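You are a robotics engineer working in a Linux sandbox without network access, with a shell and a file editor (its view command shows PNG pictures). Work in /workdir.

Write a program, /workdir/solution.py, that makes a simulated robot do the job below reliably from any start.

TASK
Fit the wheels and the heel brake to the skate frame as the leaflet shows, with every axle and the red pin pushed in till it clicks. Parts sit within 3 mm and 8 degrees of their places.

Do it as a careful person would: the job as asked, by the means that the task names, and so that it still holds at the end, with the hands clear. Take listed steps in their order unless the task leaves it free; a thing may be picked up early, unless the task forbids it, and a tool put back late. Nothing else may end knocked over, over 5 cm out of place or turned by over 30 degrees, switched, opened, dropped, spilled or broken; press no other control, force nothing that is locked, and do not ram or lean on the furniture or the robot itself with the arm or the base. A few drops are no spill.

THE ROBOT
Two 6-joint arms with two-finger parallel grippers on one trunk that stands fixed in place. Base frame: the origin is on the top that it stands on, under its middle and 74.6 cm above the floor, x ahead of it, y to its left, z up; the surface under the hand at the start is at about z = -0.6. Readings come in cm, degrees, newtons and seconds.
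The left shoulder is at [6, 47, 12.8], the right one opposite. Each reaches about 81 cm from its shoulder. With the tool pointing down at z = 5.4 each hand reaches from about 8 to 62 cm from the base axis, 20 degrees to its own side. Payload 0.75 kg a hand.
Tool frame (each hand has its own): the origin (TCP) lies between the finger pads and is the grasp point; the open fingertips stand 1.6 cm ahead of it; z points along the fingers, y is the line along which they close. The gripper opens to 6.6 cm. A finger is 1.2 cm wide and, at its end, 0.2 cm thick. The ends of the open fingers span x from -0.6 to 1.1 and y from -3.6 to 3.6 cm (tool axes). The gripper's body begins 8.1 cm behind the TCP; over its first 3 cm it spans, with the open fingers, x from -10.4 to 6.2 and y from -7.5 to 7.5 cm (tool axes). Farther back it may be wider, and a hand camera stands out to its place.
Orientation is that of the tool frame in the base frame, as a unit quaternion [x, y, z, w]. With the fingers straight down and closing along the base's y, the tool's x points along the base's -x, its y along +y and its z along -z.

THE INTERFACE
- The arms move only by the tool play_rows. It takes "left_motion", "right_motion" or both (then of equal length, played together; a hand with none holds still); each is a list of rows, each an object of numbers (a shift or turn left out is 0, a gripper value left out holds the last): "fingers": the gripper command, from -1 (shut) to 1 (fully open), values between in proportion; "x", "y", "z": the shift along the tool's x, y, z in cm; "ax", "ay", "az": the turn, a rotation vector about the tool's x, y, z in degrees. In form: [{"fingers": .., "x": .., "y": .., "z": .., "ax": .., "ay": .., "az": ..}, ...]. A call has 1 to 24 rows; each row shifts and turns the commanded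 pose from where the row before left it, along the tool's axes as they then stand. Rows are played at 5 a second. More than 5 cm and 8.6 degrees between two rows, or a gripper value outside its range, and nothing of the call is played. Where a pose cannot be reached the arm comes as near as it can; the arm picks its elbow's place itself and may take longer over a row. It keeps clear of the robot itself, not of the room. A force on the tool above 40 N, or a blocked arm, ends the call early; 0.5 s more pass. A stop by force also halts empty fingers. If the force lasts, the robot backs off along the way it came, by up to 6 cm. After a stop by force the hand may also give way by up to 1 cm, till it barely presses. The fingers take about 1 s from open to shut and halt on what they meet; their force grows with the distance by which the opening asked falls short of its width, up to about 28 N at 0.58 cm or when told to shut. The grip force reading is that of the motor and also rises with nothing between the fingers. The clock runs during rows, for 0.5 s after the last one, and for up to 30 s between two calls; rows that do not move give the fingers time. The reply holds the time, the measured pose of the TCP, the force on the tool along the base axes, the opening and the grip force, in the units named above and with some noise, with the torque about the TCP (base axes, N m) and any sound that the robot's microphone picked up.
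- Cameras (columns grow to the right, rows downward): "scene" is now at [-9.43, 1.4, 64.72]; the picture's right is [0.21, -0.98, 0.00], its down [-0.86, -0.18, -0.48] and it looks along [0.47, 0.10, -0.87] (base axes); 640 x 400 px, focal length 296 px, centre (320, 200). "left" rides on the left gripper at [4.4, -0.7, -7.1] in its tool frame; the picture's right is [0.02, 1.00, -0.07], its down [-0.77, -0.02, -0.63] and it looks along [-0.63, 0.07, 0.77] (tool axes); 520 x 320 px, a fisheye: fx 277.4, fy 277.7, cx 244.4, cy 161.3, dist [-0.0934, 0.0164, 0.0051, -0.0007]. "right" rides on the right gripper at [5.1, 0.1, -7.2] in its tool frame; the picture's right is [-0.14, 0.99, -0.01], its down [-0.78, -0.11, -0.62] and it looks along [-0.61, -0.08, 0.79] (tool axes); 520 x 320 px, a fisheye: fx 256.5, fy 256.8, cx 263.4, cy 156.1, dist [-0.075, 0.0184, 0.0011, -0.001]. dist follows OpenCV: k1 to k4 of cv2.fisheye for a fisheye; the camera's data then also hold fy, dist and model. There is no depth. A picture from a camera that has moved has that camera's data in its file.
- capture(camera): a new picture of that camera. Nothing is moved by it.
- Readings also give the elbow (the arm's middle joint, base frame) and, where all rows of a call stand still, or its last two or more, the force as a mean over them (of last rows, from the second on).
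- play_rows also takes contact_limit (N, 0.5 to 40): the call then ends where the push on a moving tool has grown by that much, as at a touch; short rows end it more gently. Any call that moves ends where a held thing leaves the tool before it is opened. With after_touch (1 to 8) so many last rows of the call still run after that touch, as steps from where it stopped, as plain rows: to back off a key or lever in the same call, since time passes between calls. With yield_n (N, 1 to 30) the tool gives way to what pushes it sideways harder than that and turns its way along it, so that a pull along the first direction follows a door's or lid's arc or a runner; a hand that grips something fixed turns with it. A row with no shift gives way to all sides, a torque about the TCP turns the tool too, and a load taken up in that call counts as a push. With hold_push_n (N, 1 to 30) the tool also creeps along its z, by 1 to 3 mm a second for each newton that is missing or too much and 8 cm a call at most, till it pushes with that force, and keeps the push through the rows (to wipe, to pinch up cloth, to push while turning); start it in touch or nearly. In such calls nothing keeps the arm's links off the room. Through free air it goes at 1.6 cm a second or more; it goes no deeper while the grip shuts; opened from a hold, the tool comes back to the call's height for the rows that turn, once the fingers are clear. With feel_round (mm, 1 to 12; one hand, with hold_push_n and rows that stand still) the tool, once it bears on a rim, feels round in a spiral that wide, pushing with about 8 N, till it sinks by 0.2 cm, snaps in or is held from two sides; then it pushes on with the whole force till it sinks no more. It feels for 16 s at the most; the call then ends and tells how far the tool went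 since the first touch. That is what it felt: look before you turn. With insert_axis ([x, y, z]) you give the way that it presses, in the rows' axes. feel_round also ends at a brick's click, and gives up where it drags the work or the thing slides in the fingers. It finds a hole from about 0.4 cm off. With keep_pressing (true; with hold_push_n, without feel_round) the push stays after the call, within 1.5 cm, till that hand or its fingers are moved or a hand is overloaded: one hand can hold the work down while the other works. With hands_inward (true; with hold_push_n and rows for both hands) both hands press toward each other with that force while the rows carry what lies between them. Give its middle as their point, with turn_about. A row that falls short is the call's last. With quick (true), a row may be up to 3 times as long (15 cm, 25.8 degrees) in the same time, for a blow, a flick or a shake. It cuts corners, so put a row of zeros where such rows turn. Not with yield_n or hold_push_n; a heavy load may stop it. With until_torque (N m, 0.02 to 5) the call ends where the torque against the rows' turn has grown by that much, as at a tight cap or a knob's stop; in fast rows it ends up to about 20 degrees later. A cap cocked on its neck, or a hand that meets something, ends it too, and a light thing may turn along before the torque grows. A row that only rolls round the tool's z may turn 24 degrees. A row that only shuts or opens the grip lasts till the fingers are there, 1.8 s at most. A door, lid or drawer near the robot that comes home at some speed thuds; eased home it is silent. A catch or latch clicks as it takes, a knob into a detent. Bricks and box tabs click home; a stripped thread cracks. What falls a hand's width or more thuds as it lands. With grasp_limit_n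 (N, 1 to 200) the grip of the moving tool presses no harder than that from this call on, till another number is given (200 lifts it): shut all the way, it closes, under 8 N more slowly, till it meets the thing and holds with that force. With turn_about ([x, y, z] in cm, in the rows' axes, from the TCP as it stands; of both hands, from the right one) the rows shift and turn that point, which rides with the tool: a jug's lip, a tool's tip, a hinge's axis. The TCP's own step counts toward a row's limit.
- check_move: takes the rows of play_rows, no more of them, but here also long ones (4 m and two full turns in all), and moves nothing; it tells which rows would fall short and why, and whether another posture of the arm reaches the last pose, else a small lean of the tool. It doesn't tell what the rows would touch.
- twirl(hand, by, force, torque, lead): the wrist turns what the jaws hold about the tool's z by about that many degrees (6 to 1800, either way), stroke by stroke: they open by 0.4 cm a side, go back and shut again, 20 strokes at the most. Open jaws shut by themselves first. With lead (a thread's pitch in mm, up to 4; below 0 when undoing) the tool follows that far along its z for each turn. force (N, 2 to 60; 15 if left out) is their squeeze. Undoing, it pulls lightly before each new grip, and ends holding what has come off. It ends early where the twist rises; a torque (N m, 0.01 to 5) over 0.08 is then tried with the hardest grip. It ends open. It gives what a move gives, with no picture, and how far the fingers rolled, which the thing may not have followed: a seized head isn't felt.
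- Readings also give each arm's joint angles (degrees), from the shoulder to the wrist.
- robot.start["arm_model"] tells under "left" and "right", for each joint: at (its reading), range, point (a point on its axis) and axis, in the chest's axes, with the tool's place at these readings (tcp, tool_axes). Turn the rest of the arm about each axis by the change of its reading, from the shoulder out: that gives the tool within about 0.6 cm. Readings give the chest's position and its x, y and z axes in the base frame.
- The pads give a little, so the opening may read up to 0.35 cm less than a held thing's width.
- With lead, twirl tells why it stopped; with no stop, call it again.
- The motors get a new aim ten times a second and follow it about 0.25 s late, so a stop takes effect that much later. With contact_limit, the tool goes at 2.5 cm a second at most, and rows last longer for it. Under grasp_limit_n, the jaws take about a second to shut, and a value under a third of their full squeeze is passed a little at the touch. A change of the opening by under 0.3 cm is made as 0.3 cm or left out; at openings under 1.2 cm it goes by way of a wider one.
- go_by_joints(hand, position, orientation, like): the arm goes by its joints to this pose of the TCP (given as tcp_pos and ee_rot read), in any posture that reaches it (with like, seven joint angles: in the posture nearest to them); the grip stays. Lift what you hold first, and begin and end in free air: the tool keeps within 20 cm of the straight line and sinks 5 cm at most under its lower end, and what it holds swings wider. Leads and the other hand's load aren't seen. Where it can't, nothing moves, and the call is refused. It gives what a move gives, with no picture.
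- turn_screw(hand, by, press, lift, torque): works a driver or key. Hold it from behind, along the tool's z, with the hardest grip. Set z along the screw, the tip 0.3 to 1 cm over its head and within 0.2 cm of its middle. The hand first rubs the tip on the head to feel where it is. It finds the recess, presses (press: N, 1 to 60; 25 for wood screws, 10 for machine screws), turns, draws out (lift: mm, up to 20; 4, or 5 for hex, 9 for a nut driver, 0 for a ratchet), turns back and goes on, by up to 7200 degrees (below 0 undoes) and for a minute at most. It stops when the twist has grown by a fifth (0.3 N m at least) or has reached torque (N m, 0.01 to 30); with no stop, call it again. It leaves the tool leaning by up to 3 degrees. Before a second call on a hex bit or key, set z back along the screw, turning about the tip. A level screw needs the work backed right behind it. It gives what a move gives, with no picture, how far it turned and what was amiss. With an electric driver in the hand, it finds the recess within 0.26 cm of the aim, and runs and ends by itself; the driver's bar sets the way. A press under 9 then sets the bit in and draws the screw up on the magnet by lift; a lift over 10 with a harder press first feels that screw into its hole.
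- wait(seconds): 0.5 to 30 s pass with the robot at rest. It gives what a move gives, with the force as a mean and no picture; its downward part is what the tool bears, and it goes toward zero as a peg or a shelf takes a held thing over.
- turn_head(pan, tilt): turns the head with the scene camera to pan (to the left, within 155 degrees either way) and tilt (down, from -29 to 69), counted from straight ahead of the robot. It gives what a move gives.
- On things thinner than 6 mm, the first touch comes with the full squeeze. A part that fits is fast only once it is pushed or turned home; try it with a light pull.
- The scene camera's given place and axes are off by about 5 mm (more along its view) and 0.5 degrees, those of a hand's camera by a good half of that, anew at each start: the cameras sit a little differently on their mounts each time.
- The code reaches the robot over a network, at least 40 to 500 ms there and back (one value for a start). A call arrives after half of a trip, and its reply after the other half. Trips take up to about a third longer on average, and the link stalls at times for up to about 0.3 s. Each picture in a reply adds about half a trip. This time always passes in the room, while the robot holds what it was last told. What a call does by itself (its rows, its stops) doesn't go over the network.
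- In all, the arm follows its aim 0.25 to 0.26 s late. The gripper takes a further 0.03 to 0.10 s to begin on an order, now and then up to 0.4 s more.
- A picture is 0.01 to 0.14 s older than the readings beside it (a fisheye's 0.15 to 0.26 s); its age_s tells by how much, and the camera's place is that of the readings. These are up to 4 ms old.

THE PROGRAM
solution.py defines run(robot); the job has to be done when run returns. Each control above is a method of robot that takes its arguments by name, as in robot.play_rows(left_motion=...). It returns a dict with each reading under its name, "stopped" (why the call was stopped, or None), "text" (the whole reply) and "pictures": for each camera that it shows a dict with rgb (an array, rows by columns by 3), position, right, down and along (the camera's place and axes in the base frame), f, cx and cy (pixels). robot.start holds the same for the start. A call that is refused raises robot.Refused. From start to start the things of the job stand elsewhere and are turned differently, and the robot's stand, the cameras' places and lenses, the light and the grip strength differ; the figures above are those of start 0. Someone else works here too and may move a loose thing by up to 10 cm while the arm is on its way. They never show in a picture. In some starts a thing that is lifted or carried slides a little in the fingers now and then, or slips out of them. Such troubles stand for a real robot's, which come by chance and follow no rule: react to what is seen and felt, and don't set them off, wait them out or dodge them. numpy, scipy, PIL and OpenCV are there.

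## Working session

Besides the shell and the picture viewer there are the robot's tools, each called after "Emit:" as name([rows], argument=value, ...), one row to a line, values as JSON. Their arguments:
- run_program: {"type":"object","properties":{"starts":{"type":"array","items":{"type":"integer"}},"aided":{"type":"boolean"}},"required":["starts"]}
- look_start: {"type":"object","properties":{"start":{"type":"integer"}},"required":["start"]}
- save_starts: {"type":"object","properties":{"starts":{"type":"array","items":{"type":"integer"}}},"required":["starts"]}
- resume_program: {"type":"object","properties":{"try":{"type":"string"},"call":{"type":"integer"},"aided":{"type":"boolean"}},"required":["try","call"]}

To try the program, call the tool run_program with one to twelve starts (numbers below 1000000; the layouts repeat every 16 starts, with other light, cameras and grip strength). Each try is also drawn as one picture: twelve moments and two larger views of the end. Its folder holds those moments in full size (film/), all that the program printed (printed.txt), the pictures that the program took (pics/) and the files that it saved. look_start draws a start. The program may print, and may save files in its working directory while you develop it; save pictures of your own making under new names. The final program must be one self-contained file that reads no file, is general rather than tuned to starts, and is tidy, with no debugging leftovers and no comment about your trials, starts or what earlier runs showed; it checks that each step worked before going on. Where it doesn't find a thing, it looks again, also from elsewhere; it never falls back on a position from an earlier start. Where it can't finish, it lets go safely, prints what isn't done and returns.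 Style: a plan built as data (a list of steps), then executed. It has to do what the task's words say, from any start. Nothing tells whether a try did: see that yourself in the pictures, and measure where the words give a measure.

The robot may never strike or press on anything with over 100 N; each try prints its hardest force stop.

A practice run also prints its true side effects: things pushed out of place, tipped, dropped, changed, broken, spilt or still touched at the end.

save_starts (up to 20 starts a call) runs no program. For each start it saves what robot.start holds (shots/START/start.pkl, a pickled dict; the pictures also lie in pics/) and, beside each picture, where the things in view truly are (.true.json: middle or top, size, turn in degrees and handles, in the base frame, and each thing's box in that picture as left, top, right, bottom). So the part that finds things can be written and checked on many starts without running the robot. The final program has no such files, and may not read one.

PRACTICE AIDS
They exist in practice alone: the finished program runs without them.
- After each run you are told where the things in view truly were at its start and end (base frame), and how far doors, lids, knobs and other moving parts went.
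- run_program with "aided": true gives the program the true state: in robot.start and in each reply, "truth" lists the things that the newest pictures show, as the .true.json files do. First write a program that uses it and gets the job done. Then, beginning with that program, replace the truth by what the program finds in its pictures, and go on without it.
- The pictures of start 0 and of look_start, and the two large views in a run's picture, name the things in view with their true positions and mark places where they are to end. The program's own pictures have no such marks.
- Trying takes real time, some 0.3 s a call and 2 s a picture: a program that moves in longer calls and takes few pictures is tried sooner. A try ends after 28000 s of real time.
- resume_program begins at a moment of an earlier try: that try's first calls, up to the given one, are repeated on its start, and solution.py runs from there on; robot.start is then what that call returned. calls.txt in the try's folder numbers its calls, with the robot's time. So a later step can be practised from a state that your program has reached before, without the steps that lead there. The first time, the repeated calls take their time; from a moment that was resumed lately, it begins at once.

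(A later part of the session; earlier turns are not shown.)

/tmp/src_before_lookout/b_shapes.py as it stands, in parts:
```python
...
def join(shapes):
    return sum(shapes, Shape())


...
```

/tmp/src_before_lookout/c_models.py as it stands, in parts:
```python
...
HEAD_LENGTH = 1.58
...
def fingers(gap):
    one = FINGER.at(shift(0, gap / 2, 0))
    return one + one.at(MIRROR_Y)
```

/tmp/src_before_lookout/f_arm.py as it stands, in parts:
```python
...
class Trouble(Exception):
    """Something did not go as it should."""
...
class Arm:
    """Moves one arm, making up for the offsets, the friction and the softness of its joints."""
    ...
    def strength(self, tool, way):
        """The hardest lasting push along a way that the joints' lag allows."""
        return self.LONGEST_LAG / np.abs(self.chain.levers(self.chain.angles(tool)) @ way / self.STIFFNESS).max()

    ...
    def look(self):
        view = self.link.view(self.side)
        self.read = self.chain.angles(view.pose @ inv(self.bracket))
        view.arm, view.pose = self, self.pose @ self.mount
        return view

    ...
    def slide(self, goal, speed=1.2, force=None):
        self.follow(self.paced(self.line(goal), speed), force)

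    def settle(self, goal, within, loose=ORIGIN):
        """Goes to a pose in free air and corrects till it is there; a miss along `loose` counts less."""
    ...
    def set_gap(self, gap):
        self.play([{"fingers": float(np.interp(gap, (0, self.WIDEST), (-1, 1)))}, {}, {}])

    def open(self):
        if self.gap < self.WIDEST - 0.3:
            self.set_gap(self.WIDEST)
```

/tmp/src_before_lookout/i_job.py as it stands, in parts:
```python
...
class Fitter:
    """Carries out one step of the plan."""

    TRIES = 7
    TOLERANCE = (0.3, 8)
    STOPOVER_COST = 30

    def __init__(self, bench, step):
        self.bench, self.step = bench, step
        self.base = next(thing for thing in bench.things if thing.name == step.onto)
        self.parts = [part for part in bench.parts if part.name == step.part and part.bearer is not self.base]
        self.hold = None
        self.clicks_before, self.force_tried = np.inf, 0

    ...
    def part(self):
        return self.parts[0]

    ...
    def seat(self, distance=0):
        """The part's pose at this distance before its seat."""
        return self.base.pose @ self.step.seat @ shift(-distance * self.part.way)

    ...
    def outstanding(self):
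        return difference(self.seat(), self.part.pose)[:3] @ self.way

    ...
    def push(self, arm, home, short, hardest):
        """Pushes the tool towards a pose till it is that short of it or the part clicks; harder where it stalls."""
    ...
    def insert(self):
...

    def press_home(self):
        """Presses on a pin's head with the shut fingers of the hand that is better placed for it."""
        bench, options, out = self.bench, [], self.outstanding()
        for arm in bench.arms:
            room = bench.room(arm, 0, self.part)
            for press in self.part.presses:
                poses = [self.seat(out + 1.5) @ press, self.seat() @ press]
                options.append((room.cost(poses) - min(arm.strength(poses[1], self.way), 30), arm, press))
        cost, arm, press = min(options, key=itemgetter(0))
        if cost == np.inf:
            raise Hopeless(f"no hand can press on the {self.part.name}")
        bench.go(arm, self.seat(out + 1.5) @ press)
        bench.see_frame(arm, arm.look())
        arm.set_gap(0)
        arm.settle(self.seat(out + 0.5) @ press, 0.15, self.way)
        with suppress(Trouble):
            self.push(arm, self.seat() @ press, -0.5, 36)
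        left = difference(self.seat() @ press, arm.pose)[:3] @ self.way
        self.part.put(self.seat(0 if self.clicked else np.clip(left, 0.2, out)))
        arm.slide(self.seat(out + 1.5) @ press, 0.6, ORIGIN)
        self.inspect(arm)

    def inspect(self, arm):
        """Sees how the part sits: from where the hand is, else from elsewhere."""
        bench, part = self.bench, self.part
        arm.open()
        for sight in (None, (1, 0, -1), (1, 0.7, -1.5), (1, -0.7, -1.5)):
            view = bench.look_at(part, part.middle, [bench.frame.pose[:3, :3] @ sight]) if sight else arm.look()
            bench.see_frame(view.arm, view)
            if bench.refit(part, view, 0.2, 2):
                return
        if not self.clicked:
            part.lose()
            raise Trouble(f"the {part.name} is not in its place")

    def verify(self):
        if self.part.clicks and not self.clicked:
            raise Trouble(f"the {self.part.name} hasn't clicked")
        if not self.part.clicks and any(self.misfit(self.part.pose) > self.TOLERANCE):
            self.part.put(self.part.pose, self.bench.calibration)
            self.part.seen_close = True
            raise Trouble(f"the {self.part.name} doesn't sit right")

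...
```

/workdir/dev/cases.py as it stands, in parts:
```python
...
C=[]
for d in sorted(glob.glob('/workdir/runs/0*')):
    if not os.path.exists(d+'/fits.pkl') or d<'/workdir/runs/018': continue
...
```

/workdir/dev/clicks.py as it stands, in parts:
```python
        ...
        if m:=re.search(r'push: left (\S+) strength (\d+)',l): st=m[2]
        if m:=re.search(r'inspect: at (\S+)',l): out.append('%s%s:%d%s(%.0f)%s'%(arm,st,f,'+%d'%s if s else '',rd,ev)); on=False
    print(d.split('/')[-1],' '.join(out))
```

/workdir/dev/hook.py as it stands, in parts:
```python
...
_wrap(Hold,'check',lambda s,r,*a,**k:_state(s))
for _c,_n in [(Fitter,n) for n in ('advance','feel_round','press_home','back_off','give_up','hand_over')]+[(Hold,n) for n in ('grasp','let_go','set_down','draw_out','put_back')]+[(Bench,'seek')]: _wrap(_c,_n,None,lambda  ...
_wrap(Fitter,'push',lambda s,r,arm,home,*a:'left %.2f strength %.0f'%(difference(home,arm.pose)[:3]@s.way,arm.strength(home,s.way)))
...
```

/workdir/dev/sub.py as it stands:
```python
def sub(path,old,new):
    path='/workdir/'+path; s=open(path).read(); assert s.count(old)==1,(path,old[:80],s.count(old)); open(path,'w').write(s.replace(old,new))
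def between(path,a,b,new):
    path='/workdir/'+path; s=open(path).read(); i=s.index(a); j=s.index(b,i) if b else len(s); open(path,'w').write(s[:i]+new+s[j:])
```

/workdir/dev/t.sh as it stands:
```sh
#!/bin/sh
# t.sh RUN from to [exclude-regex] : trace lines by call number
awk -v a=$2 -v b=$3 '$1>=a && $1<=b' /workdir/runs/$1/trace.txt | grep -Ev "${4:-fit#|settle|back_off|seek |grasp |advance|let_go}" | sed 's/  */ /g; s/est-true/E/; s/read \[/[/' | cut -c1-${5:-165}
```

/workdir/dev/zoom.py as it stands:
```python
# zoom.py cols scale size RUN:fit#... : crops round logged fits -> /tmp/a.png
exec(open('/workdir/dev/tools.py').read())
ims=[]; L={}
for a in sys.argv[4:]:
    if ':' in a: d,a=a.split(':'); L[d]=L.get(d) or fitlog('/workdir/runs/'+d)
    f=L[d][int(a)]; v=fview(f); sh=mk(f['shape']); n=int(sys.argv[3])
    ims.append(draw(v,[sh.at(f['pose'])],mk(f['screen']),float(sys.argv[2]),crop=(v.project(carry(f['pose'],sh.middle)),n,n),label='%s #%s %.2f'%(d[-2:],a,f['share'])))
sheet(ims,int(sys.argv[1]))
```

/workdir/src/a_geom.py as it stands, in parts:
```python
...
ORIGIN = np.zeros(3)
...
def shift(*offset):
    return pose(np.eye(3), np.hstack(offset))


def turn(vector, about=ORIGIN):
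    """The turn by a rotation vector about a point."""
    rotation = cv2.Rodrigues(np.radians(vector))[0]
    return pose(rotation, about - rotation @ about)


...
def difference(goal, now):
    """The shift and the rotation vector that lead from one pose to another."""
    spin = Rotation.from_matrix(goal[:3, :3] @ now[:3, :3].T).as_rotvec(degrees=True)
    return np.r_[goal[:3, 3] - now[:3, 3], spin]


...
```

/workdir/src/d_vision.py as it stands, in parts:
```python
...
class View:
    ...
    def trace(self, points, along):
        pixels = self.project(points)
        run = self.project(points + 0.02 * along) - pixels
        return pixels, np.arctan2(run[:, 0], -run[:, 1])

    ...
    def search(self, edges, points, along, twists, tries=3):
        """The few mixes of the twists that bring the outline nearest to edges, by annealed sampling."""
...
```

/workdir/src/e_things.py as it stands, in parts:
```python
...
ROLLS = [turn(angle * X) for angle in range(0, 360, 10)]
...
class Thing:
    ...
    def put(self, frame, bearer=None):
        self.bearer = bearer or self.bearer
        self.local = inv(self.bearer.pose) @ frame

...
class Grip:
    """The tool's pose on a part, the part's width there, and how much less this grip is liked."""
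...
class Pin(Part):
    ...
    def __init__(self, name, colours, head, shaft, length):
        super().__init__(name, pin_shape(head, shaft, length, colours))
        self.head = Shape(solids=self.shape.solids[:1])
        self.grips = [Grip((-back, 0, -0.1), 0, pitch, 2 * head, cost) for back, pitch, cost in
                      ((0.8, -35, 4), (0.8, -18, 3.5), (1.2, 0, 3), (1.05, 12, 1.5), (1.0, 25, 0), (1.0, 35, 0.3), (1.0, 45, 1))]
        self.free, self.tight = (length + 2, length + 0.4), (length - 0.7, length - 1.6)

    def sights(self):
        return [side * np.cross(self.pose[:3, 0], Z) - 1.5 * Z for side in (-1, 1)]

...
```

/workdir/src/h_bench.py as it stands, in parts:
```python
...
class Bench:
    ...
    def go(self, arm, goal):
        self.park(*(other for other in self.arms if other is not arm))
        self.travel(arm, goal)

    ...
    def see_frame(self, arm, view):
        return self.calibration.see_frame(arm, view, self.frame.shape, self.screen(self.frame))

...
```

```bash
cd /workdir && cp -r src /tmp/src_before_squeeze && cat > /tmp/e.py <<'EOF'
import sys; sys.path.insert(0,'dev')
from sub import *
sub('src/e_things.py','''        self.free, self.tight = (length + 2, length + 0.4), (length - 0.7, length - 1.6)
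''','''        self.free, self.tight = (length + 2, length + 0.4), (length - 0.7, length - 1.6)
        astride = ((length - HEAD_LENGTH) / 2 - 0.12, 0, 0.6)
        self.pinches = [roll @ Grip(astride, yaw, 0, 0, posture=turn(-5 * Y)).pose for roll in ROLLS for yaw in (-90, 90)]
''')
between('src/i_job.py','    def press_home(self):','    def inspect(self, arm):','''    def bare_hand(self, tools, gap, approach):
        """The arm that is better placed to bear on the pin, and the handiest of these tool poses for it."""
        options = []
        for arm in self.bench.arms:
            room = self.bench.room(arm, gap, self.part)
            for tool in tools:
                poses = [self.seat() @ approach(tool), self.seat() @ tool]
                options.append((room.cost(poses) - min(arm.strength(poses[1], self.way), 30), arm, tool))
        cost, arm, tool = min(options, key=itemgetter(0))
        if cost == np.inf:
            raise Trouble(f"no hand can bear on the {self.part.name}")
        return arm, tool

    def press_home(self):
        """Presses on a pin's head with shut fingers."""
        bench, out = self.bench, self.outstanding()
        arm, press = self.bare_hand(self.part.presses, 0, lambda tool: shift(-(out + 1.5) * X) @ tool)
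        bench.go(arm, self.seat(out + 1.5) @ press)
        bench.see_frame(arm, arm.look())
        arm.set_gap(0)
        arm.settle(self.seat(out + 0.5) @ press, 0.15, self.way)
        with suppress(Trouble):
            self.push(arm, self.seat() @ press, -0.5, self.HARDEST)
        left = difference(self.seat() @ press, arm.pose)[:3] @ self.way
        self.part.put(self.seat(0 if self.clicked else np.clip(left, 0.2, out)))
        arm.slide(self.seat(out + 1.5) @ press, 0.6, ORIGIN)
        self.inspect(arm)

    def pinch_home(self):
        """Squeezes a pin's head towards the far wall, as the fingers are stronger than an arm that reaches across."""
        bench, above = self.bench, shift(-5 * Z)
        arm, pinch = self.bare_hand(self.part.pinches, Arm.WIDEST, lambda tool: tool @ above)
        arm.set_gap(arm.WIDEST)
        bench.go(arm, self.seat() @ pinch @ above)
        for within in (0.15, 0.07):
            bench.see_frame(arm, arm.look())
            arm.settle(self.seat(0.08) @ pinch @ shift(-1.1 * Z), within, Z)
        for _ in range(2):
            arm.slide(self.seat(0.08) @ pinch, 0.25, ORIGIN)
        arm.set_gap(0)
        arm.set_gap(arm.WIDEST)
        arm.slide(arm.pose @ above, 0.8, ORIGIN)
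        self.inspect(arm)

''')
sub('src/i_job.py','''                if self.part.clicks and not self.clicked:
                    self.press_home()
''','''                for drive_home in (self.press_home, self.pinch_home):
                    if self.part.clicks and not self.clicked:
                        drive_home()
''')
sub('src/i_job.py','''    TRIES = 7
''','''    TRIES = 7
    HARDEST = 36
''')
EOF
python /tmp/e.py; cat dev/sub.py; sed -i "s/'press_home','back_off'/'press_home','pinch_home','back_off'/" dev/hook.py; echo "Fitter.HARDEST=8" > dev/x_pinch.py; dev/build.sh dev/x_pinch.py; grep -n "def inspect" -B3 src/i_job.py; sed -n 1,85p src/a_geom.py
```

```text
def sub(path,old,new):
    path='/workdir/'+path; s=open(path).read(); assert s.count(old)==1,(path,old[:80],s.count(old)); open(path,'w').write(s.replace(old,new))
def between(path,a,b,new):
    path='/workdir/'+path; s=open(path).read(); i=s.index(a); j=s.index(b,i) if b else len(s); open(path,'w').write(s[:i]+new+s[j:])
319-        arm.slide(arm.pose @ above, 0.8, ORIGIN)
320-        self.inspect(arm)
321-
322:    def inspect(self, arm):
"""Fits the wheels and the heel brake to an inline skate's frame.

Lengths are in cm, angles in degrees, poses are 4 x 4 matrices in the base frame.
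"""
import itertools
from collections import namedtuple
from contextlib import suppress
from functools import cached_property
from operator import itemgetter

import cv2
import numpy as np
from scipy.optimize import linear_sum_assignment
from scipy.spatial import ConvexHull, cKDTree
from scipy.spatial.transform import Rotation

# ---------------------------------------------------------------- geometry

X, Y, Z = np.eye(3)
ORIGIN = np.zeros(3)
SAME = np.eye(4)
inv = np.linalg.inv
norm = np.linalg.norm


def unit(v):
    return v / np.maximum(norm(v, axis=-1, keepdims=True), 1e-9)


def pose(rotation, position):
    result = np.eye(4)
    result[:3, :3], result[:3, 3] = rotation, position
    return result


def shift(*offset):
    return pose(np.eye(3), np.hstack(offset))


def turn(vector, about=ORIGIN):
    """The turn by a rotation vector about a point."""
    rotation = cv2.Rodrigues(np.radians(vector))[0]
    return pose(rotation, about - rotation @ about)


def carry(frame, points):
    return np.asarray(points) @ frame[:3, :3].T + frame[:3, 3]


def difference(goal, now):
    """The shift and the rotation vector that lead from one pose to another."""
    spin = Rotation.from_matrix(goal[:3, :3] @ now[:3, :3].T).as_rotvec(degrees=True)
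    return np.r_[goal[:3, 3] - now[:3, 3], spin]


def moved(frame, step):
    """A pose after a shift and a turn about its own origin."""
    return shift(step[:3]) @ turn(step[3:], frame[:3, 3]) @ frame


def standing(position, yaw):
    return shift(position) @ turn(Z * yaw)


def heading(vector):
    return np.degrees(np.arctan2(vector[1], vector[0]))


def grid(xs, ys, zs):
    return np.array(list(itertools.product(*map(np.atleast_1d, (xs, ys, zs)))), float)


def angle_between(one, other):
    return np.degrees(np.arccos(np.clip(unit(one) @ unit(other), -1, 1)))


def leeway(frame, shifts, turns):
    """Twists, one standard deviation long, along and about the axes of a pose."""
    axes, point = frame[:3, :3].T, frame[:3, 3]
    spins = axes * np.radians(np.broadcast_to(turns, 3))[:, None]
    twists = np.block([[axes * np.broadcast_to(shifts, 3)[:, None], np.zeros((3, 3))],
                       [np.cross(point, spins), spins]])
    return twists[twists.any(axis=1)]
```

Emit:
run_program(starts=[10,35,34,12], aided=true)

```text
start 10: the program ran to its end; ended at 1605 s after 762 calls; force stops 0; side effects: none; picture: runs/031_start10/film.png
truly, at the start (base frame, cm): white wheel middle [32.9, 31.2, 3.4], turned 115.0 degrees; orange wheel middle [26.8, 28.3, 3.6], turned 115.0 degrees; orange wheel middle [29.1, 39.5, 3.6], turned 115.0 degrees; white wheel middle [22.9, 36.8, 3.4], turned 115.0 degrees; brake holder middle [39.0, -24.6, 1.0], turned -60.0 degrees; brake pad middle [52.1, -29.2, 1.1], turned -92.0 degrees; gold axle middle [23.5, -22.6, 1.2], turned -85.0 degrees; gold axle middle [23.8, -26.5, 1.2], turned -85.0 degrees; gold axle middle [24.2, -30.5, 1.2], turned -85.0 degrees; black axle middle [24.8,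 -34.5, 1.2], turned -85.0 degrees; red pin middle [25.2, -38.5, 1.1], turned -85.0 degrees; axle rest middle [23.9, -30.6, 0.2], turned -85.0 degrees; wheel rack middle [27.9, 34.0, 0.5], turned -65.0 degrees; skate leaflet middle [62.9, 3.1, 12.4], turned -65.0 degrees
truly, at the end (base frame, cm): white wheel middle [29.0, 12.6, 5.8], turned 101.0 degrees; orange wheel middle [31.8, -2.8, 5.8], turned 100.0 degrees; orange wheel middle [30.4, 4.9, 5.8], turned 100.0 degrees; white wheel middle [33.3, -10.4, 5.8], turned 100.0 degrees; brake holder middle [33.9, -14.2, 5.6], turned -80.0 degrees; brake pad middle [34.3, -16.8, 7.3], turned -80.0 degrees; gold axle middle [28.3, 12.5, 5.8], turned -79.0 degrees; gold axle middle [29.7, 4.8, 5.8], turned -79.0 degrees; gold axle middle [31.1, -2.9, 5.8], turned -79.0 degrees; black axle middle [32.5, -10.5, 5.7], turned -79.0 degrees; red pin middle [33.6, -16.9, 6.4], turned -81.0 degrees; axle rest middle [23.9, -31.0, 0.2], turned -86.0 degrees; wheel rack middle [27.7, 33.9, 0.5], turned -66.0 degrees
white wheel into place 4: stopped in row 6 (left hand): the held thing left the tool; the commanded pose is now the measured one; trying again
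Done: white wheel into place 4
Done: orange wheel into place 3
Done: orange wheel into place 2
Done: white wheel into place 1
Done: gold axle through wheel 1
gold axle through wheel 2: the gold axle doesn't go in; trying again
Done: gold axle through wheel 2
Done: gold axle through wheel 3
Done: brake holder onto the heel
Done: black axle through the holder and wheel 4
Done: brake pad into the holder
red pin through the holder and the pad: the red pin hasn't clicked; trying again
red pin through the holder and the pad: the red pin hasn't clicked; trying again
red pin through the holder and the pad: the red pin hasn't clicked; trying again
red pin through the holder and the pad: the red pin hasn't clicked; trying again
red pin through the holder and the pad: the red pin hasn't clicked; trying again
Done: red pin through the holder and the pad

start 35: the program ran to its end; ended at 1661 s after 800 calls; force stops 0; side effects: none; picture: runs/031_start35/film.png
truly, at the start (base frame, cm): white wheel middle [26.7, 52.8, 4.2], turned 119.0 degrees; orange wheel middle [20.8, 49.4, 4.4], turned 119.0 degrees; orange wheel middle [22.3, 60.8, 4.4], turned 119.0 degrees; white wheel middle [16.3, 57.6, 4.2], turned 119.0 degrees; brake holder middle [35.8, -9.1, 1.8], turned -78.0 degrees; brake pad middle [46.9, -2.2, 1.9], turned -63.0 degrees; gold axle middle [19.8, -20.2, 2.0], turned -96.0 degrees; gold axle middle [20.6, -8.3, 2.0], turned -96.0 degrees; gold axle middle [19.8, -16.2, 2.0], turned -96.0 degrees; black axle middle [20.2, -12.2, 2.0], turned -96.0 degrees; red pin middle [19.4, -24.2, 1.9], turned -96.0 degrees; skate leaflet middle [44.1, 23.7, 13.3], turned -85.0 degrees; axle rest middle [19.6, -16.2, 1.0], turned -96.0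 degrees; wheel rack middle [21.5, 55.2, 1.3], turned -61.0 degrees
truly, at the end (base frame, cm): white wheel middle [30.2, 9.9, 6.6], turned 102.0 degrees; orange wheel middle [26.9, 25.1, 6.6], turned 103.0 degrees; orange wheel middle [28.6, 17.5, 6.6], turned -78.0 degrees; white wheel middle [25.4, 32.8, 6.6], turned -78.0 degrees; brake holder middle [30.9, 6.0, 6.4], turned -79.0 degrees; brake pad middle [31.5, 3.4, 8.1], turned -79.0 degrees; gold axle middle [27.9, 17.3, 6.6], turned -78.0 degrees; gold axle middle [24.7, 32.6, 6.6], turned 102.0 degrees; gold axle middle [26.3, 25.0, 6.6], turned -78.0 degrees; black axle middle [29.5, 9.7, 6.6], turned -78.0 degrees; red pin middle [28.7, 2.9, 7.2], turned -79.0 degrees; wheel rack middle [21.2, 55.0, 1.3], turned -61.0 degrees; skate leaflet middle [44.1, 23.7, 13.3], turned -85.0 degrees; axle rest middle [19.5, -16.8, 1.0], turned -96.0 degrees
Done: white wheel into place 4
Done: orange wheel into place 3
Done: orange wheel into place 2
Done: white wheel into place 1
gold axle through wheel 1: the gold axle is not in its place; trying again
Done: gold axle through wheel 1
Done: gold axle through wheel 2
Done: gold axle through wheel 3
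Done: brake holder onto the heel
Done: black axle through the holder and wheel 4
Done: brake pad into the holder
red pin through the holder and the pad: the red pin hasn't clicked; trying again
red pin through the holder and the pad: the red pin hasn't clicked; trying again
red pin through the holder and the pad: the red pin hasn't clicked; trying again
red pin through the holder and the pad: the red pin hasn't clicked; trying again
red pin through the holder and the pad: the red pin hasn't clicked; trying again
red pin through the holder and the pad: the red pin hasn't clicked; trying again
Stopped: the red pin hasn't clicked. Not done: red pin through the holder and the pad

start 34: the program ran to its end; ended at 672 s after 303 calls; force stops 0; side effects: none; picture: runs/031_start34/film.png
truly, at the start (base frame, cm): white wheel middle [47.8, 18.5, 3.7], turned 58.0 degrees; orange wheel middle [42.2, 22.2, 3.9], turned -122.0 degrees; orange wheel middle [52.7, 26.2, 3.9], turned 58.0 degrees; white wheel middle [47.0, 29.9, 3.7], turned 58.0 degrees; brake holder middle [29.2, -24.9, 1.4], turned -138.0 degrees; brake pad middle [27.5, -36.7, 1.4], turned -106.0 degrees; gold axle middle [12.6, -7.9, 1.5], turned -108.0 degrees; gold axle middle [11.4, -11.7, 1.5], turned -108.0 degrees; gold axle middle [10.1, -15.5, 1.5], turned -108.0 degrees; black axle middle [9.2, -19.4, 1.5], turned -108.0 degrees; red pin middle [8.0, -23.2, 1.4], turned -108.0 degrees; skate leaflet middle [51.8, -11.7, 12.8], turned -114.0 degrees; wheel rack middle [47.4, 24.2, 0.8], turned -122.0 degrees; axle rest middle [9.9, -15.4, 0.6], turned -108.0 degrees
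truly, at the end (base frame, cm): white wheel middle [34.1, 13.5, 6.1], turned -102.0 degrees; orange wheel middle [32.3, 6.0, 6.1], turned -103.0 degrees; orange wheel middle [30.6, -1.7, 6.1], turned -103.0 degrees; white wheel middle [28.9, -9.3, 6.1], turned -103.0 degrees; brake holder middle [29.2, -24.9, 1.4], turned -138.0 degrees; brake pad middle [27.5, -36.7, 1.4], turned -106.0 degrees; gold axle middle [33.3, 13.7, 6.1], turned -103.0 degrees; gold axle middle [11.4, -11.7, 1.5], turned -108.0 degrees; gold axle middle [10.1, -15.5, 1.5], turned -108.0 degrees; black axle middle [9.3, -19.4, 1.5], turned -108.0 degrees; red pin middle [8.0, -23.2, 1.4], turned -108.0 degrees; axle rest middle [9.9, -15.4, 0.6], turned -108.0 degrees; wheel rack middle [47.2, 24.3, 0.8], turned -122.0 degrees
Done: white wheel into place 4
Done: orange wheel into place 3
Done: orange wheel into place 2
white wheel into place 1: stopped in row 7 (left hand): the held thing left the tool; the commanded pose is now the measured one; trying again
Done: white wheel into place 1
gold axle through wheel 1: the gold axle is not in its place; trying again
Stopped: can't find the gold axle. Not done: gold axle through wheel 1; gold axle through wheel 2; gold axle through wheel 3; brake holder onto the heel; black axle through the holder and wheel 4; brake pad into the holder; red pin through the holder and the pad

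start 12: the program ran to its end; ended at 1134 s after 567 calls; force stops 0; side effects: none; picture: runs/031_start12/film.png
truly, at the start (base frame, cm): white wheel middle [31.1, 27.8, 3.4], turned -46.0 degrees; orange wheel middle [26.3, 23.0, 3.6], turned -46.0 degrees; orange wheel middle [24.7, 34.3, 3.6], turned -46.0 degrees; white wheel middle [19.8, 29.6, 3.4], turned -46.0 degrees; brake holder middle [33.0, -30.6, 1.1], turned -108.0 degrees; brake pad middle [47.3, -25.2, 1.1], turned -43.0 degrees; gold axle middle [17.4, -25.7, 1.2], turned -73.0 degrees; gold axle middle [18.6, -29.5, 1.2], turned -73.0 degrees; gold axle middle [19.8, -33.3, 1.2], turned -73.0 degrees; black axle middle [21.3, -37.0, 1.2], turned -73.0 degrees; red pin middle [22.5, -40.9, 1.1], turned -73.0 degrees; axle rest middle [19.6, -33.4, 0.3], turned -73.0 degrees; wheel rack middle [25.6, 28.5, 0.5], turned -46.0 degrees; skate leaflet middle [62.1, -2.5, 12.5], turned -88.0 degrees
truly, at the end (base frame, cm): white wheel middle [34.5, 9.8, 5.8], turned -82.0 degrees; orange wheel middle [36.7, -5.6, 5.8], turned -82.0 degrees; orange wheel middle [35.6, 2.1, 5.8], turned -82.0 degrees; white wheel middle [37.8, -13.4, 5.8], turned -82.0 degrees; brake holder middle [38.2, -17.2, 5.7], turned -83.0 degrees; brake pad middle [38.6, -19.9, 7.3], turned -83.0 degrees; gold axle middle [33.7, 9.7, 5.8], turned -82.0 degrees; gold axle middle [34.8, 2.0, 5.8], turned -82.0 degrees; gold axle middle [35.9, -5.7, 5.8], turned -82.0 degrees; black axle middle [37.0, -13.5, 5.8], turned -82.0 degrees; red pin middle [35.8, -20.2, 6.5], turned -83.0 degrees; axle rest middle [19.5, -33.5, 0.3], turned -73.0 degrees; wheel rack middle [25.5, 28.7, 0.5], turned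 -46.0 degrees
Done: white wheel into place 4
Done: orange wheel into place 3
Done: orange wheel into place 2
Done: white wheel into place 1
Done: gold axle through wheel 1
gold axle through wheel 2: the gold axle doesn't go in; trying again
Done: gold axle through wheel 2
Done: gold axle through wheel 3
Done: brake holder onto the heel
Done: black axle through the holder and wheel 4
Done: brake pad into the holder
Done: red pin through the holder and the pad
```

```bash
cd /workdir && for s in 10 35 34 12; do echo == $s; grep -E "=====|pinch_home|heard|inspect:|TROUBLE|set_gap: 0.00 -> [56]" runs/031_start$s/trace.txt | awk '/gold axle through wheel 1/{p=1} p' | sed 's/  */ /g; s/est-true.*//; s/carry_out ========//' | cut -c1-60 | awk '{ if ($0 ~ /t=/) printf "\n%s | ", $0; else {printf "%s %s %s %s %s| ", $2,$3,$4,$5,$6} }' | sed 's/pinch_home \[\]/P/g; s/inspect: at/i/g; s/set_gap: 0.00 ->/g/g; s/!! heard://g' | cut -c1-420; done
```

```text
== 10

 182  gold axle through wheel 1 t=422 cpu=70 | i -0.74 -0.03 -0.13| i -0.10 -0.03 -0.06| P   |  snap  | g 5.46 (27| i 0.01 -0.01 -0.10| 
 264  gold axle through wheel 2 t=597 cpu=84 | TROUBLE the gold axle doesn't| i -0.66 -0.04 -0.17| i -0.12 -0.01 -0.05| P   |  snap  | g 5.49 (27| i 0.01 -0.02 -0.08| 
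 365  gold axle through wheel 3 t=814 cpu=93 | i -0.32 -0.04 -0.15| i -0.11 0.04 -0.05| P   |  snap  | g 5.46 (27| i -0.01 0.07 -0.08| 
 425  brake holder onto the heel t=937 cpu=99 | i 0.03 0.09 -0.06| 
 455  black axle through the holder and wheel 4 t=996 cpu=10 | i -0.68 -0.00 -0.21| i -0.15 0.05 -0.01| P   |  snap  | g 6.12 (27| i 0.01 0.01 -0.08| 
 514  brake pad into the holder t=1114 cpu=113 | i -0.01 -0.06 0.07| 
 543  red pin through the holder and the pad t=1173 cpu=123 | i -2.05 0.03 -0.14| i -2.12 0.00 -0.05| P   | i -2.14 0.13 -0.05| i -2.10 -0.03 -0.03| P   | i -2.14 0.14 -0.05| i -2.14 0.00 -0.05| P   | i -2.16 0.13 -0.07| i -2.12 -0.00 -0.06| P   | i -2.14 0.12 -0.07| i -2.12 -0.03 -0.05| P   | i -2.16 0.06 -0.08| i -2.09 -0.03 -0.06| P   |  pop, snap |  snap  | i -2.09 -0.03 -0.06| 
== 35

 134  gold axle through wheel 1 t=289 cpu=30 | TROUBLE the gold axle is| i -0.87 -0.01 -0.18| i -0.08 -0.01 -0.06| P   |  snap  | g 5.47 (33| i 0.03 -0.07 -0.07| 
 271  gold axle through wheel 2 t=589 cpu=59 | i -0.21 0.10 -0.13| i -0.10 0.01 -0.05| P   |  snap  | g 5.47 (33| i 0.02 0.05 -0.07| 
 355  gold axle through wheel 3 t=781 cpu=67 | i -0.67 0.07 -0.15| i -0.09 -0.02 -0.05| P   |  snap  | g 5.47 (33| i 0.02 -0.01 -0.07| 
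 418  brake holder onto the heel t=910 cpu=73 | i 0.05 0.02 0.01| 
 458  black axle through the holder and wheel 4 t=988 cpu=82 | i -0.46 -0.03 -0.15| i -0.10 0.01 -0.01| P   |  snap  | g 6.12 (34| i 0.03 -0.01 -0.04| 
 530  brake pad into the holder t=1126 cpu=87 | i -0.09 -0.03 0.02| 
 560  red pin through the holder and the pad t=1196 cpu=98 | i -2.11 0.06 -0.18| i -2.20 0.03 -0.04| P   | i -2.19 0.07 -0.07| i -2.27 -0.02 -0.05| P   | i -2.20 0.05 -0.06| i -2.25 -0.02 -0.06| P   | i -2.22 0.07 -0.08| i -2.27 -0.04 -0.06| P   | i -2.20 0.11 -0.05| i -2.27 -0.03 -0.05| P   | i -2.19 0.06 -0.08| i -2.25 -0.02 -0.06| P   | i -2.22 0.09 -0.06| i -2.26 -0.02 -0.05| P   | i -2.21 0.08 -0.06| TROUBLE the
== 34

 151  gold axle through wheel 1 t=284 cpu=39 | i -0.83 -0.03 -0.18| TROUBLE the gold axle is| TROUBLE can't find the gold| 
== 12

 136  gold axle through wheel 1 t=270 cpu=28 | i -0.53 0.08 -0.16| i -0.12 0.00 -0.06| P   |  snap  | g 5.47 (28| i 0.02 -0.00 -0.08| 
 207  gold axle through wheel 2 t=418 cpu=41 | TROUBLE the gold axle doesn't| i -0.35 -0.00 -0.18| i -0.14 0.04 -0.06| P   |  snap  | g 5.47 (28| i -0.00 0.09 -0.05| 
 293  gold axle through wheel 3 t=598 cpu=49 | i -0.63 0.00 -0.10| i -0.13 0.04 -0.05| P   |  snap  | g 5.49 (28| i 0.01 0.09 -0.03| 
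 355  brake holder onto the heel t=714 cpu=54 | i 0.06 0.08 0.02| 
 384  black axle through the holder and wheel 4 t=773 cpu=63 | i -0.70 0.01 -0.09| i -0.17 0.03 -0.01| P   |  snap  | g 6.12 (28| i -0.03 0.03 -0.04| 
 449  brake pad into the holder t=896 cpu=68 | i 0.04 -0.03 0.05| 
 481  red pin through the holder and the pad t=962 cpu=80 | i -2.08 0.07 -0.16| i -2.16 0.02 -0.09| P   |  pop  |  snap  | i -2.18 0.13 -0.09| 
```

```bash
cd /workdir && dev/t.sh 031_start12 222 256 'settle|back_off|seek |grasp |let_go|fit#.*check' 150 | head -56; dev/t.sh 031_start34 185 215 'settle|back_off|seek |grasp |let_go|slide' 150 | head -30
```

```text
 222 fit#160 update share 0.80 seen 406 mix 0.6 
 222 fit#161 <genexpr> share 0.78 seen 61 mix 0.7 
 222 fit#162 <genexpr> share 0.84 seen 69 mix 0.4 
 222 check: at -4.59 0.14 0.01 -0.13 0.64 -0.37 | hand -0.03 -0.02 0.03 0.15 0.42 0.79 gap 1.45 E -0.04 -0.09 -0.03 yaw -0.7 tilt 89/90
 228 advance [3.42]
 229 slide: miss -0.49 0.12 0.46 force 0 [-5.46, -10.61, -0.9]
 230 fit#163 update share 0.83 seen 465 mix 0.6 
 230 fit#164 <genexpr> share 0.84 seen 63 mix 0.4 
 230 fit#165 <genexpr> share 0.85 seen 64 mix 0.3 
 230 check: at -3.91 0.15 0.46 0.68 0.18 0.25 | hand -0.03 -0.01 0.04 0.11 0.59 0.57 gap 1.46 E -0.07 -0.08 -0.06 yaw -1.1 tilt 90/90
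 231 slide: miss -0.49 0.12 0.52 force 2 [-9.44, -12.68, -0.13]
 232 fit#166 update share 0.82 seen 466 mix 0.7 
 232 fit#167 <genexpr> share 0.81 seen 64 mix 0.2 
 232 fit#168 <genexpr> share 0.80 seen 62 mix 0.1 
 232 check: at -3.93 0.14 0.51 0.08 0.62 0.17 | hand -0.04 -0.01 0.04 0.10 0.75 0.56 gap 1.46 E -0.09 -0.08 -0.12 yaw -1.2 tilt 90/90
 233 slide: miss -0.47 0.15 0.37 force 3 [-4.08, 3.25, 3.23]
 234 fit#169 update share 0.82 seen 464 mix 0.7 
 234 fit#170 <genexpr> share 0.83 seen 67 mix 0.7 
 234 fit#171 <genexpr> share 0.84 seen 68 mix 0.3 
 234 check: at -3.90 0.18 0.37 0.30 0.43 -0.48 | hand -0.04 -0.02 0.04 0.19 0.77 0.97 gap 1.46 E -0.06 -0.06 -0.17 yaw -0.8 tilt 91/90
 234 feel_round [0.12]
 237 slide: miss -0.50 0.19 0.31 force 2 [-5.47, -3.17, 1.0]
 238 fit#172 update share 0.81 seen 454 mix 0.6 
 238 fit#173 <genexpr> share 0.83 seen 68 mix 0.4 
 238 fit#174 <genexpr> share 0.82 seen 64 mix 0.1 
 238 check: at -3.91 0.24 0.32 0.38 0.10 -0.19 | hand -0.04 -0.02 0.04 0.24 0.66 1.21 gap 1.46 E -0.09 -0.09 -0.21 yaw -1.5 tilt 92/90
 238 feel_round [0.22]
 241 slide: miss -0.49 0.18 0.44 force 2 [-6.17, -6.21, 0.36]
 242 fit#175 update share 0.81 seen 466 mix 0.5 
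 242 fit#176 <genexpr> share 0.83 seen 66 mix 0.2 
 242 fit#177 <genexpr> share 0.86 seen 67 mix 0.1 
 242 check: at -3.91 0.21 0.45 0.22 -0.08 0.22 | hand -0.03 -0.02 0.04 0.22 0.50 1.14 gap 1.46 E -0.08 -0.11 -0.17 yaw -1.1 tilt 93/90
 242 feel_round [0.32]
 245 slide: miss -0.49 0.34 0.21 force 3 [-2.52, 6.51, 2.37]
 246 fit#178 update share 0.82 seen 447 mix 0.5 
 246 fit#179 <genexpr> share 0.83 seen 65 mix 0.6 
 246 fit#180 <genexpr> share 0.85 seen 74 mix 0.7 
 246 check: at -3.93 0.37 0.24 0.35 -0.45 0.95 | hand -0.02 -0.01 0.04 0.17 0.17 0.87 gap 1.46 E -0.01 -0.04 -0.27 yaw -2.4 tilt 94/89
 246 TROUBLE the gold axle doesn't go in
 247 slide: miss 0.12 0.04 0.19 force 0 [3.99, 9.68, -1.16]
 247 travel: right q [ 71 43 63 -12 68 66] at [26.3 0.8 7.4]
 248 fit#181 update share 0.79 seen 345 mix 1.1 
 248 fit#182 <genexpr> share 0.81 seen 66 mix 0.5 
 248 fit#183 <genexpr> share 0.83 seen 78 mix 0.6 
 248 check: at -6.01 0.07 0.23 0.16 -0.56 0.34 | hand -0.01 -0.01 0.03 0.13 -0.11 0.69 gap 1.46 E -0.03 -0.02 -0.19 yaw -2.0 tilt 94/89
 252 fit#184 update share 0.79 seen 407 mix 0.7 
 252 fit#185 <genexpr> share 0.81 seen 65 mix 0.3 
 252 fit#186 <genexpr> share 0.80 seen 71 mix 0.4 
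 252 check: at -4.54 -0.02 -0.03 -0.16 -0.25 -0.03 | hand -0.01 -0.01 0.02 0.12 -0.32 0.65 gap 1.46 E -0.06 -0.03 -0.25 yaw -1.4 tilt 94/90
 252 advance [3.42]
 253 slide: miss -0.52 0.29 0.06 force 0 [-5.97, -11.21, -0.43]
 254 fit#187 update share 0.83 seen 456 mix 0.7 
 254 fit#188 <genexpr> share 0.80 seen 64 mix 0.2 
 254 fit#189 <genexpr> share 0.78 seen 65 mix 0.1 
 254 check: at -3.94 0.32 0.04 0.08 0.11 0.30 | hand -0.01 -0.01 0.01 0.12 -0.49 0.63 gap 1.46 E -0.00 0.00 -0.19 yaw -1.0 tilt 93/90
 255 slide: miss -0.04 -0.08 -0.29 force 2 [-4.54, -7.74, -0.25]
 185 fit#145 update share 0.81 seen 557 mix 1.1 
 185 fit#146 refit share 0.81 seen 52 mix 1.0 col 0.44
 185 inspect: at -0.83 -0.03 -0.18 -0.00 -0.67 0.05 E 0.80 -0.27 -0.12 yaw -0.2 tilt 92/89
 185 press_home []
 186 travel: left q [-68 16 110 39 43 -82] at [28. 14.7 7.3]
 187 fit#147 update share 0.84 seen 473 mix 1.9 
 188 set_gap: 0.00 -> 0.00 (26 N)
 196 push: left 0.17 strength 24
 199 fit#148 update share 0.84 seen 484 mix 0.6 
 199 fit#149 refit share 0.93 seen 49 mix 0.8 col 0.27
 200 travel: left q [-75 -4 96 21 74 -57] at [21. 16.9 24.4]
 201 fit#150 update share 0.72 seen 456 mix 1.9 
 201 fit#151 refit share 0.89 seen 30 mix 0.3 col 0.26
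 202 travel: left q [-74 18 68 19 94 -66] at [22.7 10.8 25.2]
 203 fit#152 update share 0.72 seen 485 mix 1.3 
 203 fit#153 refit share 0.73 seen 26 mix 0.4 col 0.35
 204 travel: left q [-53 -2 88 0 79 -3] at [26.8 20. 26.5]
 205 fit#154 update share 0.64 seen 371 mix 1.3 
 205 fit#155 refit share 0.81 seen 27 mix 0.4 col 0.34
 205 TROUBLE the gold axle is not in its place
 208 travel: left q [-51 12 100 0 58 -1] at [29.6 17.8 12. ]
 209 sightings: #156 gold axle []
 210 travel: left q [ 13 -19 103 -2 96 2] at [25.5 51.1 24.8]
 212 fit#157 overview share 0.68 seen 229 mix 0.5 
 212 sightings: #158 gold axle []
 214 fit#159 overview share 0.66 seen 249 mix 0.7 
 214 sightings: #160 gold axle []
```

```bash
cd /workdir && sed -n 1,75p src/d_vision.py; grep -n "def coloured" -A14 src/d_vision.py; dev/t.sh 031_start35 155 175 'settle|back_off|seek |grasp |let_go|slide|genexpr|update' 150 | head -20;  dev/t.sh 031_start12 219 229 'fit#' 150; python dev/zoom.py 4 3 130 031_start34:146 031_start34:149 031_start34:151 031_start34:153
```

```text
# ---------------------------------------------------------------- pictures

WORK_AREA = box((-12, 80), (-60, 75), (-10, 30))
TINTS = {PALE: (0, 0), GREEN: (-0.23, -0.1), WOOD: (0.21, -0.35), ORANGE: (0.58, -0.75),
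         GOLD: (0.18, -1.0), RED: (0.8, -0.1), BLUE: (-0.4, 0.4)}


def name_colours(rgb):
    """Each pixel's colour, going by the logarithms of red and blue over green."""
    logs = np.log(rgb + 12)
    tint, light = logs[..., ::2] - logs[..., 1:2], logs.mean(axis=2)
    some, cast = tint[light > 3.4][::7], np.array([0.06, -0.04])
    for _ in range(6):
        cast = np.vstack([cast, some[norm(some - cast, axis=1) < 0.11]]).mean(axis=0)
    nearest = np.argmin([((tint - cast - value) ** 2).sum(axis=2) for value in TINTS.values()], axis=0)
    colours = np.array(list(TINTS))[nearest]
    table = np.median(light[colours == GREEN] if GREEN in colours else light)
    return np.where((colours == PALE) & (light < table - 0.05), DARK, colours)


def hues(layers):
    return cv2.GaussianBlur(layers - layers.mean(axis=2, keepdims=True), (0, 0), 0.7)


def camera_pose(picture):
    axes = np.c_[picture["right"], picture["down"], picture["along"]]
    return pose(Rotation.from_matrix(axes).as_matrix(), picture["position"])


def distinct(ranked, apart, count):
    """The indices of the first few rows that lie well apart."""
    chosen, left = [], np.arange(len(ranked))
    while len(left) and len(chosen) < count:
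        chosen.append(left[0])
        left = left[norm(ranked[left] - ranked[left[0]], axis=1) > apart]
    return chosen


class Fit:
    """A pose found in a picture, with the share and the number of its edge samples that were seen."""

    def __init__(self, frame, share=0.0, seen=0, merit=-np.inf, mix=None, spread=None):
        self.pose, self.share, self.seen, self.merit = frame, share, seen, merit
        self.mix, self.spread = mix, spread


class Edges:
    """A picture's edge points to a fraction of a pixel, each with the direction across it and its clarity."""

    BINS = 12

    def __init__(self, table, lit):
        self.table, self.lit = table, lit
        self.pixels, self.angles, self.clarity = table[:, :2], table[:, 2], table[:, 3]
        self.tree = cKDTree(self.keys(self.pixels, self.angles))

    @classmethod
    def of(cls, layers, least, lit):
        dx, dy = (cv2.Scharr(layers, -1, *order, scale=1 / 32) for order in ((1, 0), (0, 1)))
        xx, xy, yy = (np.einsum("ijk,ijk->ij", a, b) for a, b in ((dx, dx), (dx, dy), (dy, dy)))
        angle = 0.5 * np.arctan2(2 * xy, xx - yy)
        strength = np.sqrt(0.5 * (xx + yy + np.hypot(xx - yy, 2 * xy)))
        pixels = np.dstack(np.indices(angle.shape, np.float32)[::-1])
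        across = np.dstack([np.cos(angle), np.sin(angle)])
        ahead, behind = (cv2.remap(strength, pixels + sign * across, None, cv2.INTER_LINEAR) for sign in (1, -1))
        floor = np.median(strength) * 1.8 + least
        keep = (strength > ahead) & (strength >= behind) & (strength > floor) & lit
        _, labels, stats, _ = cv2.connectedComponentsWithStats(keep.astype(np.uint8))
        keep &= stats[labels, cv2.CC_STAT_AREA] >= 5
        offset = 0.5 * (behind - ahead)[keep] / (ahead + behind - 2 * strength)[keep]
        clarity = np.minimum(strength / floor / 2.5, 1)
        return cls(np.c_[pixels[keep] + offset[:, None] * across[keep], angle[keep], clarity[keep]], lit)

    @staticmethod
    def keys(pixels, angles):
162:    def coloured(self, shape, frame, screen=Shape()):
163-        """How far what can be seen of a shape shows in its colours, from 0 to 1; less if little can be seen."""
164-        points, normals, colours = shape.skin
165-        points = carry(frame, points + 0.02 * normals)
166-        pixels = self.project(points)
167-        areas = np.abs((normals @ frame[:3, :3].T * unit(points - self.eye)).sum(axis=1))
168-        areas *= ~shape.bulk().at(frame).hides(points, self.eye)
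169-        shown = areas * (self.shows(pixels) & ~screen.hides(points, self.eye))
170-        return shown @ (self.sample(self.colours, pixels) & colours > 0) / max(shown.sum(), 0.4 * areas.sum(), 1)
171-
172-    def outline(self, shape, screen, cell=3.0):
173-        """The samples of a placed shape that show as edges: points and their edges' directions."""
174-        point, normal, along = shape.samples.transpose(1, 0, 2)
175-        sight = unit(point - self.eye)
176-        curved = ~along.any(axis=1)
 155 check: at -12.28 -38.89 -0.98 -9.82 2.39 -16.59 | hand 0.03 0.01 -0.00 -0.23 -0.29 -0.52 gap 1.45 E 0.69 -0.36 0.07 yaw 0.1 tilt 90/91
 156 travel: left q [ -82 -6 132 27 67 -104] at [16.8 30.4 8. ]
 157 check: at -6.20 -0.10 0.13 -1.25 0.03 -0.17 | hand 0.01 0.01 0.02 -0.35 -0.34 -0.79 gap 1.45 E 0.82 -0.08 -0.20 yaw -0.4 tilt 91/90
 159 check: at -4.51 0.10 -0.00 -0.33 -0.03 0.38 | hand 0.00 0.01 0.04 -0.37 -0.32 -0.82 gap 1.45 E 0.82 -0.13 -0.25 yaw 0.2 tilt 91/89
 162 advance [3.42]
 164 check: at -3.94 -0.26 0.17 -0.71 0.40 -0.40 | hand -0.01 0.01 0.05 -0.35 -0.35 -0.76 gap 1.45 E 0.87 -0.09 -0.19 yaw 0.4 tilt 90/90
 166 check: at -3.95 -0.16 -0.06 0.21 0.26 -0.97 | hand -0.00 -0.00 0.04 -0.16 -0.61 -0.34 gap 1.45 E 0.83 -0.10 -0.32 yaw -0.1 tilt 92/90
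 168 check: at -3.94 -0.17 -0.07 0.24 0.20 -0.66 | hand 0.00 0.00 0.04 -0.14 -0.92 -0.30 gap 1.45 E 0.85 -0.10 -0.24 yaw 0.2 tilt 92/90
 168 feel_round [0.12]
 172 check: at -3.93 -0.22 0.11 -0.23 0.41 -0.41 | hand -0.00 -0.00 0.03 -0.13 -1.08 -0.26 gap 1.45 E 0.88 -0.05 -0.37 yaw -0.6 tilt 95/90
 172 feel_round [0.22]
 219 travel: right q [ 71 43 63 -11 68 66] at [26.1 0.7 7.1]
 220 check: at -6.27 0.05 -0.12 0.09 0.56 0.66 | hand -0.02 -0.01 0.04 0.07 0.16 0.38 gap 1.45 E 0.02 0.01 -0.06 yaw -0.7 tilt 89/90
 221 settle: miss -0.10 0.14 0.01 -0.16 0.32 0.08
 222 check: at -4.59 0.14 0.01 -0.13 0.64 -0.37 | hand -0.03 -0.02 0.03 0.15 0.42 0.79 gap 1.45 E -0.04 -0.09 -0.03 yaw -0.7 tilt 89/90
 228 settle: miss -0.11 -0.06 0.02 0.12 0.15 -0.10
 228 advance [3.42]
 229 slide: miss -0.49 0.12 0.46 force 0 [-5.46, -10.61, -0.9]
```

View /tmp/a.png

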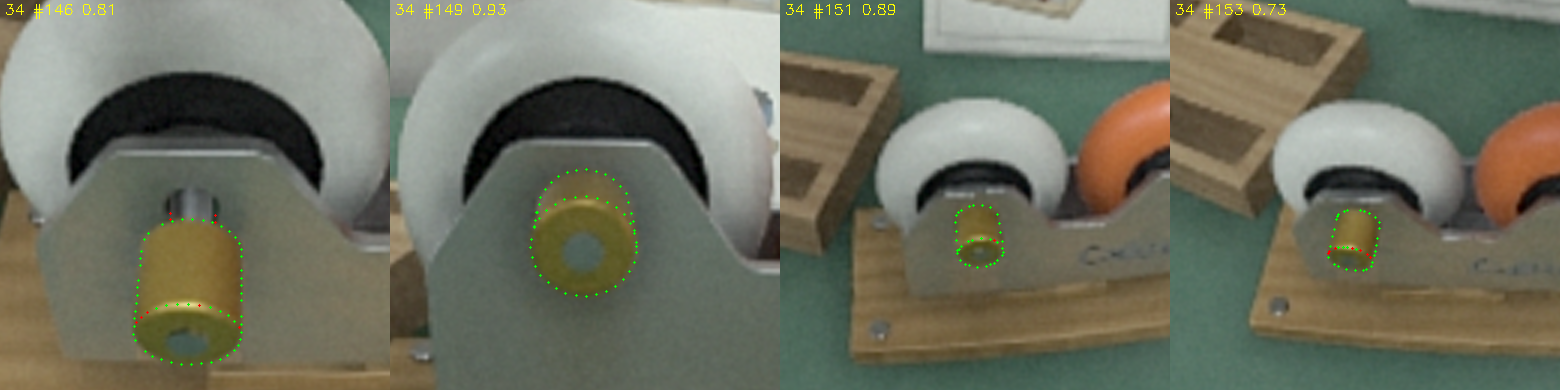

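```bash
cd /workdir && cat > dev/advs.py <<'EOF'
# advs.py GLOB... : attempts per advance
import sys,glob,re,collections,numpy as np
S=collections.defaultdict(list); bad=[]
for g in sys.argv[1:]:
  for d in sorted(glob.glob('/workdir/runs/'+g)):
    try: L=open(d+'/trace.txt').read().split('\n')
    except Exception: continue
    cur=None
    for l in L:
        if m:=re.search(r'======== (\w+ \w+)',l): part=m[1].replace('white ','').replace('orange ','')
        if m:=re.search(r'advance \[(\S+)\]',l): cur=[]; S[part,round(float(m[1]),2)].append(cur); cur_name=d.split('/')[-1]+' '+l.split()[0]; bad.append((cur_name,part,cur)); continue
        if re.search(r'push|let_go|TROUBLE|travel',l): cur=None
        if cur is not None and (m:=re.search(r'check: at (\S+) (\S+) (\S+)',l)): cur.append([float(x) for x in m.groups()])
for k,v in S.items(): print(k,np.bincount([len(c) for c in v])[1:])
for n,p,c in bad:
    if len(c)>=int(__import__('os').environ.get('N',5)): print(n,p,' | '.join('%.2f %.2f %.2f'%tuple(x) for x in c))
EOF
python dev/advs.py '02[5689]*' '03[01]*'
```

```text
('wheel', 1.2) [116  16]
('wheel', 0.0) [102  21   9]
('gold axle', 3.42) [36 32  8 14  4  4]
('gold axle', 2.52) [75 17  3  1]
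('brake holder', 1.7) [26  3  2]
('brake holder', 0.6) [22  8  1]
('brake holder', 0.0) [28  2]
('black axle', 4.14) [29  1]
('black axle', 3.24) [21  9]
('brake pad', 1.5) [25  2  0  2  0  2]
('brake pad', 0.0) [4 0 0 0 0 1]
('red pin', 4.14) [20  7  0  1]
('red pin', 3.24) [25  3]
('brake pad', 0.15) [22  2  0  0  1]
025_start13 436 brake pad 0.03 -0.34 0.63 | 0.04 -0.35 0.55 | 0.06 -0.30 0.54 | 0.06 -0.28 0.58 | 0.06 -0.27 0.58 | 0.07 -0.24 0.58
025_start13 466 brake pad 0.15 -0.05 2.63 | 0.14 -0.10 2.58 | 0.12 -0.09 2.57 | 0.11 -0.07 2.50 | 0.11 -0.07 2.35 | 0.10 -0.54 1.89
025_start15 297 gold axle -3.92 0.25 0.18 | -3.92 0.24 0.17 | -3.91 0.24 0.13 | -3.70 0.04 -0.02 | -3.34 0.06 -0.11
026_start10 174 gold axle -3.97 0.10 0.34 | -3.95 0.23 0.31 | -3.94 0.37 0.23 | -3.95 0.41 0.41 | -3.10 -0.05 0.02
026_start8 244 gold axle -3.97 0.14 0.24 | -3.94 0.24 0.33 | -3.96 0.29 0.25 | -3.75 0.07 0.10 | -3.04 -0.02 0.13
028_start9 181 gold axle -3.95 0.01 0.37 | -3.95 0.39 0.51 | -3.95 0.25 0.19 | -3.74 -0.06 -0.01 | -3.37 -0.05 0.00
029_start36 457 brake pad 0.31 0.11 1.98 | 0.28 0.11 1.94 | 0.27 0.10 1.93 | 0.26 0.07 1.93 | 0.26 0.07 1.93 | -0.04 0.00 1.25
030_start1 711 brake pad 0.18 -0.02 1.28 | 0.21 0.07 0.84 | 0.24 0.07 0.77 | 0.25 0.05 0.57 | 0.25 -0.09 0.22
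031_start10 291 gold axle -3.96 0.28 0.26 | -3.96 0.38 0.17 | -3.96 0.30 0.08 | -3.94 0.30 0.19 | -3.95 0.26 0.30 | -3.94 0.21 0.05
031_start12 228 gold axle -3.91 0.15 0.46 | -3.93 0.14 0.51 | -3.90 0.18 0.37 | -3.91 0.24 0.32 | -3.91 0.21 0.45 | -3.93 0.37 0.24
031_start35 162 gold axle -3.94 -0.26 0.17 | -3.95 -0.16 -0.06 | -3.94 -0.17 -0.07 | -3.93 -0.22 0.11 | -3.74 -0.12 0.08 | -3.31 -0.06 0.18
031_start35 295 gold axle -3.93 0.19 0.65 | -3.93 0.23 0.72 | -3.92 0.31 0.77 | -3.92 0.36 0.56 | -3.92 0.24 0.46 | -2.51 -0.24 0.26
```

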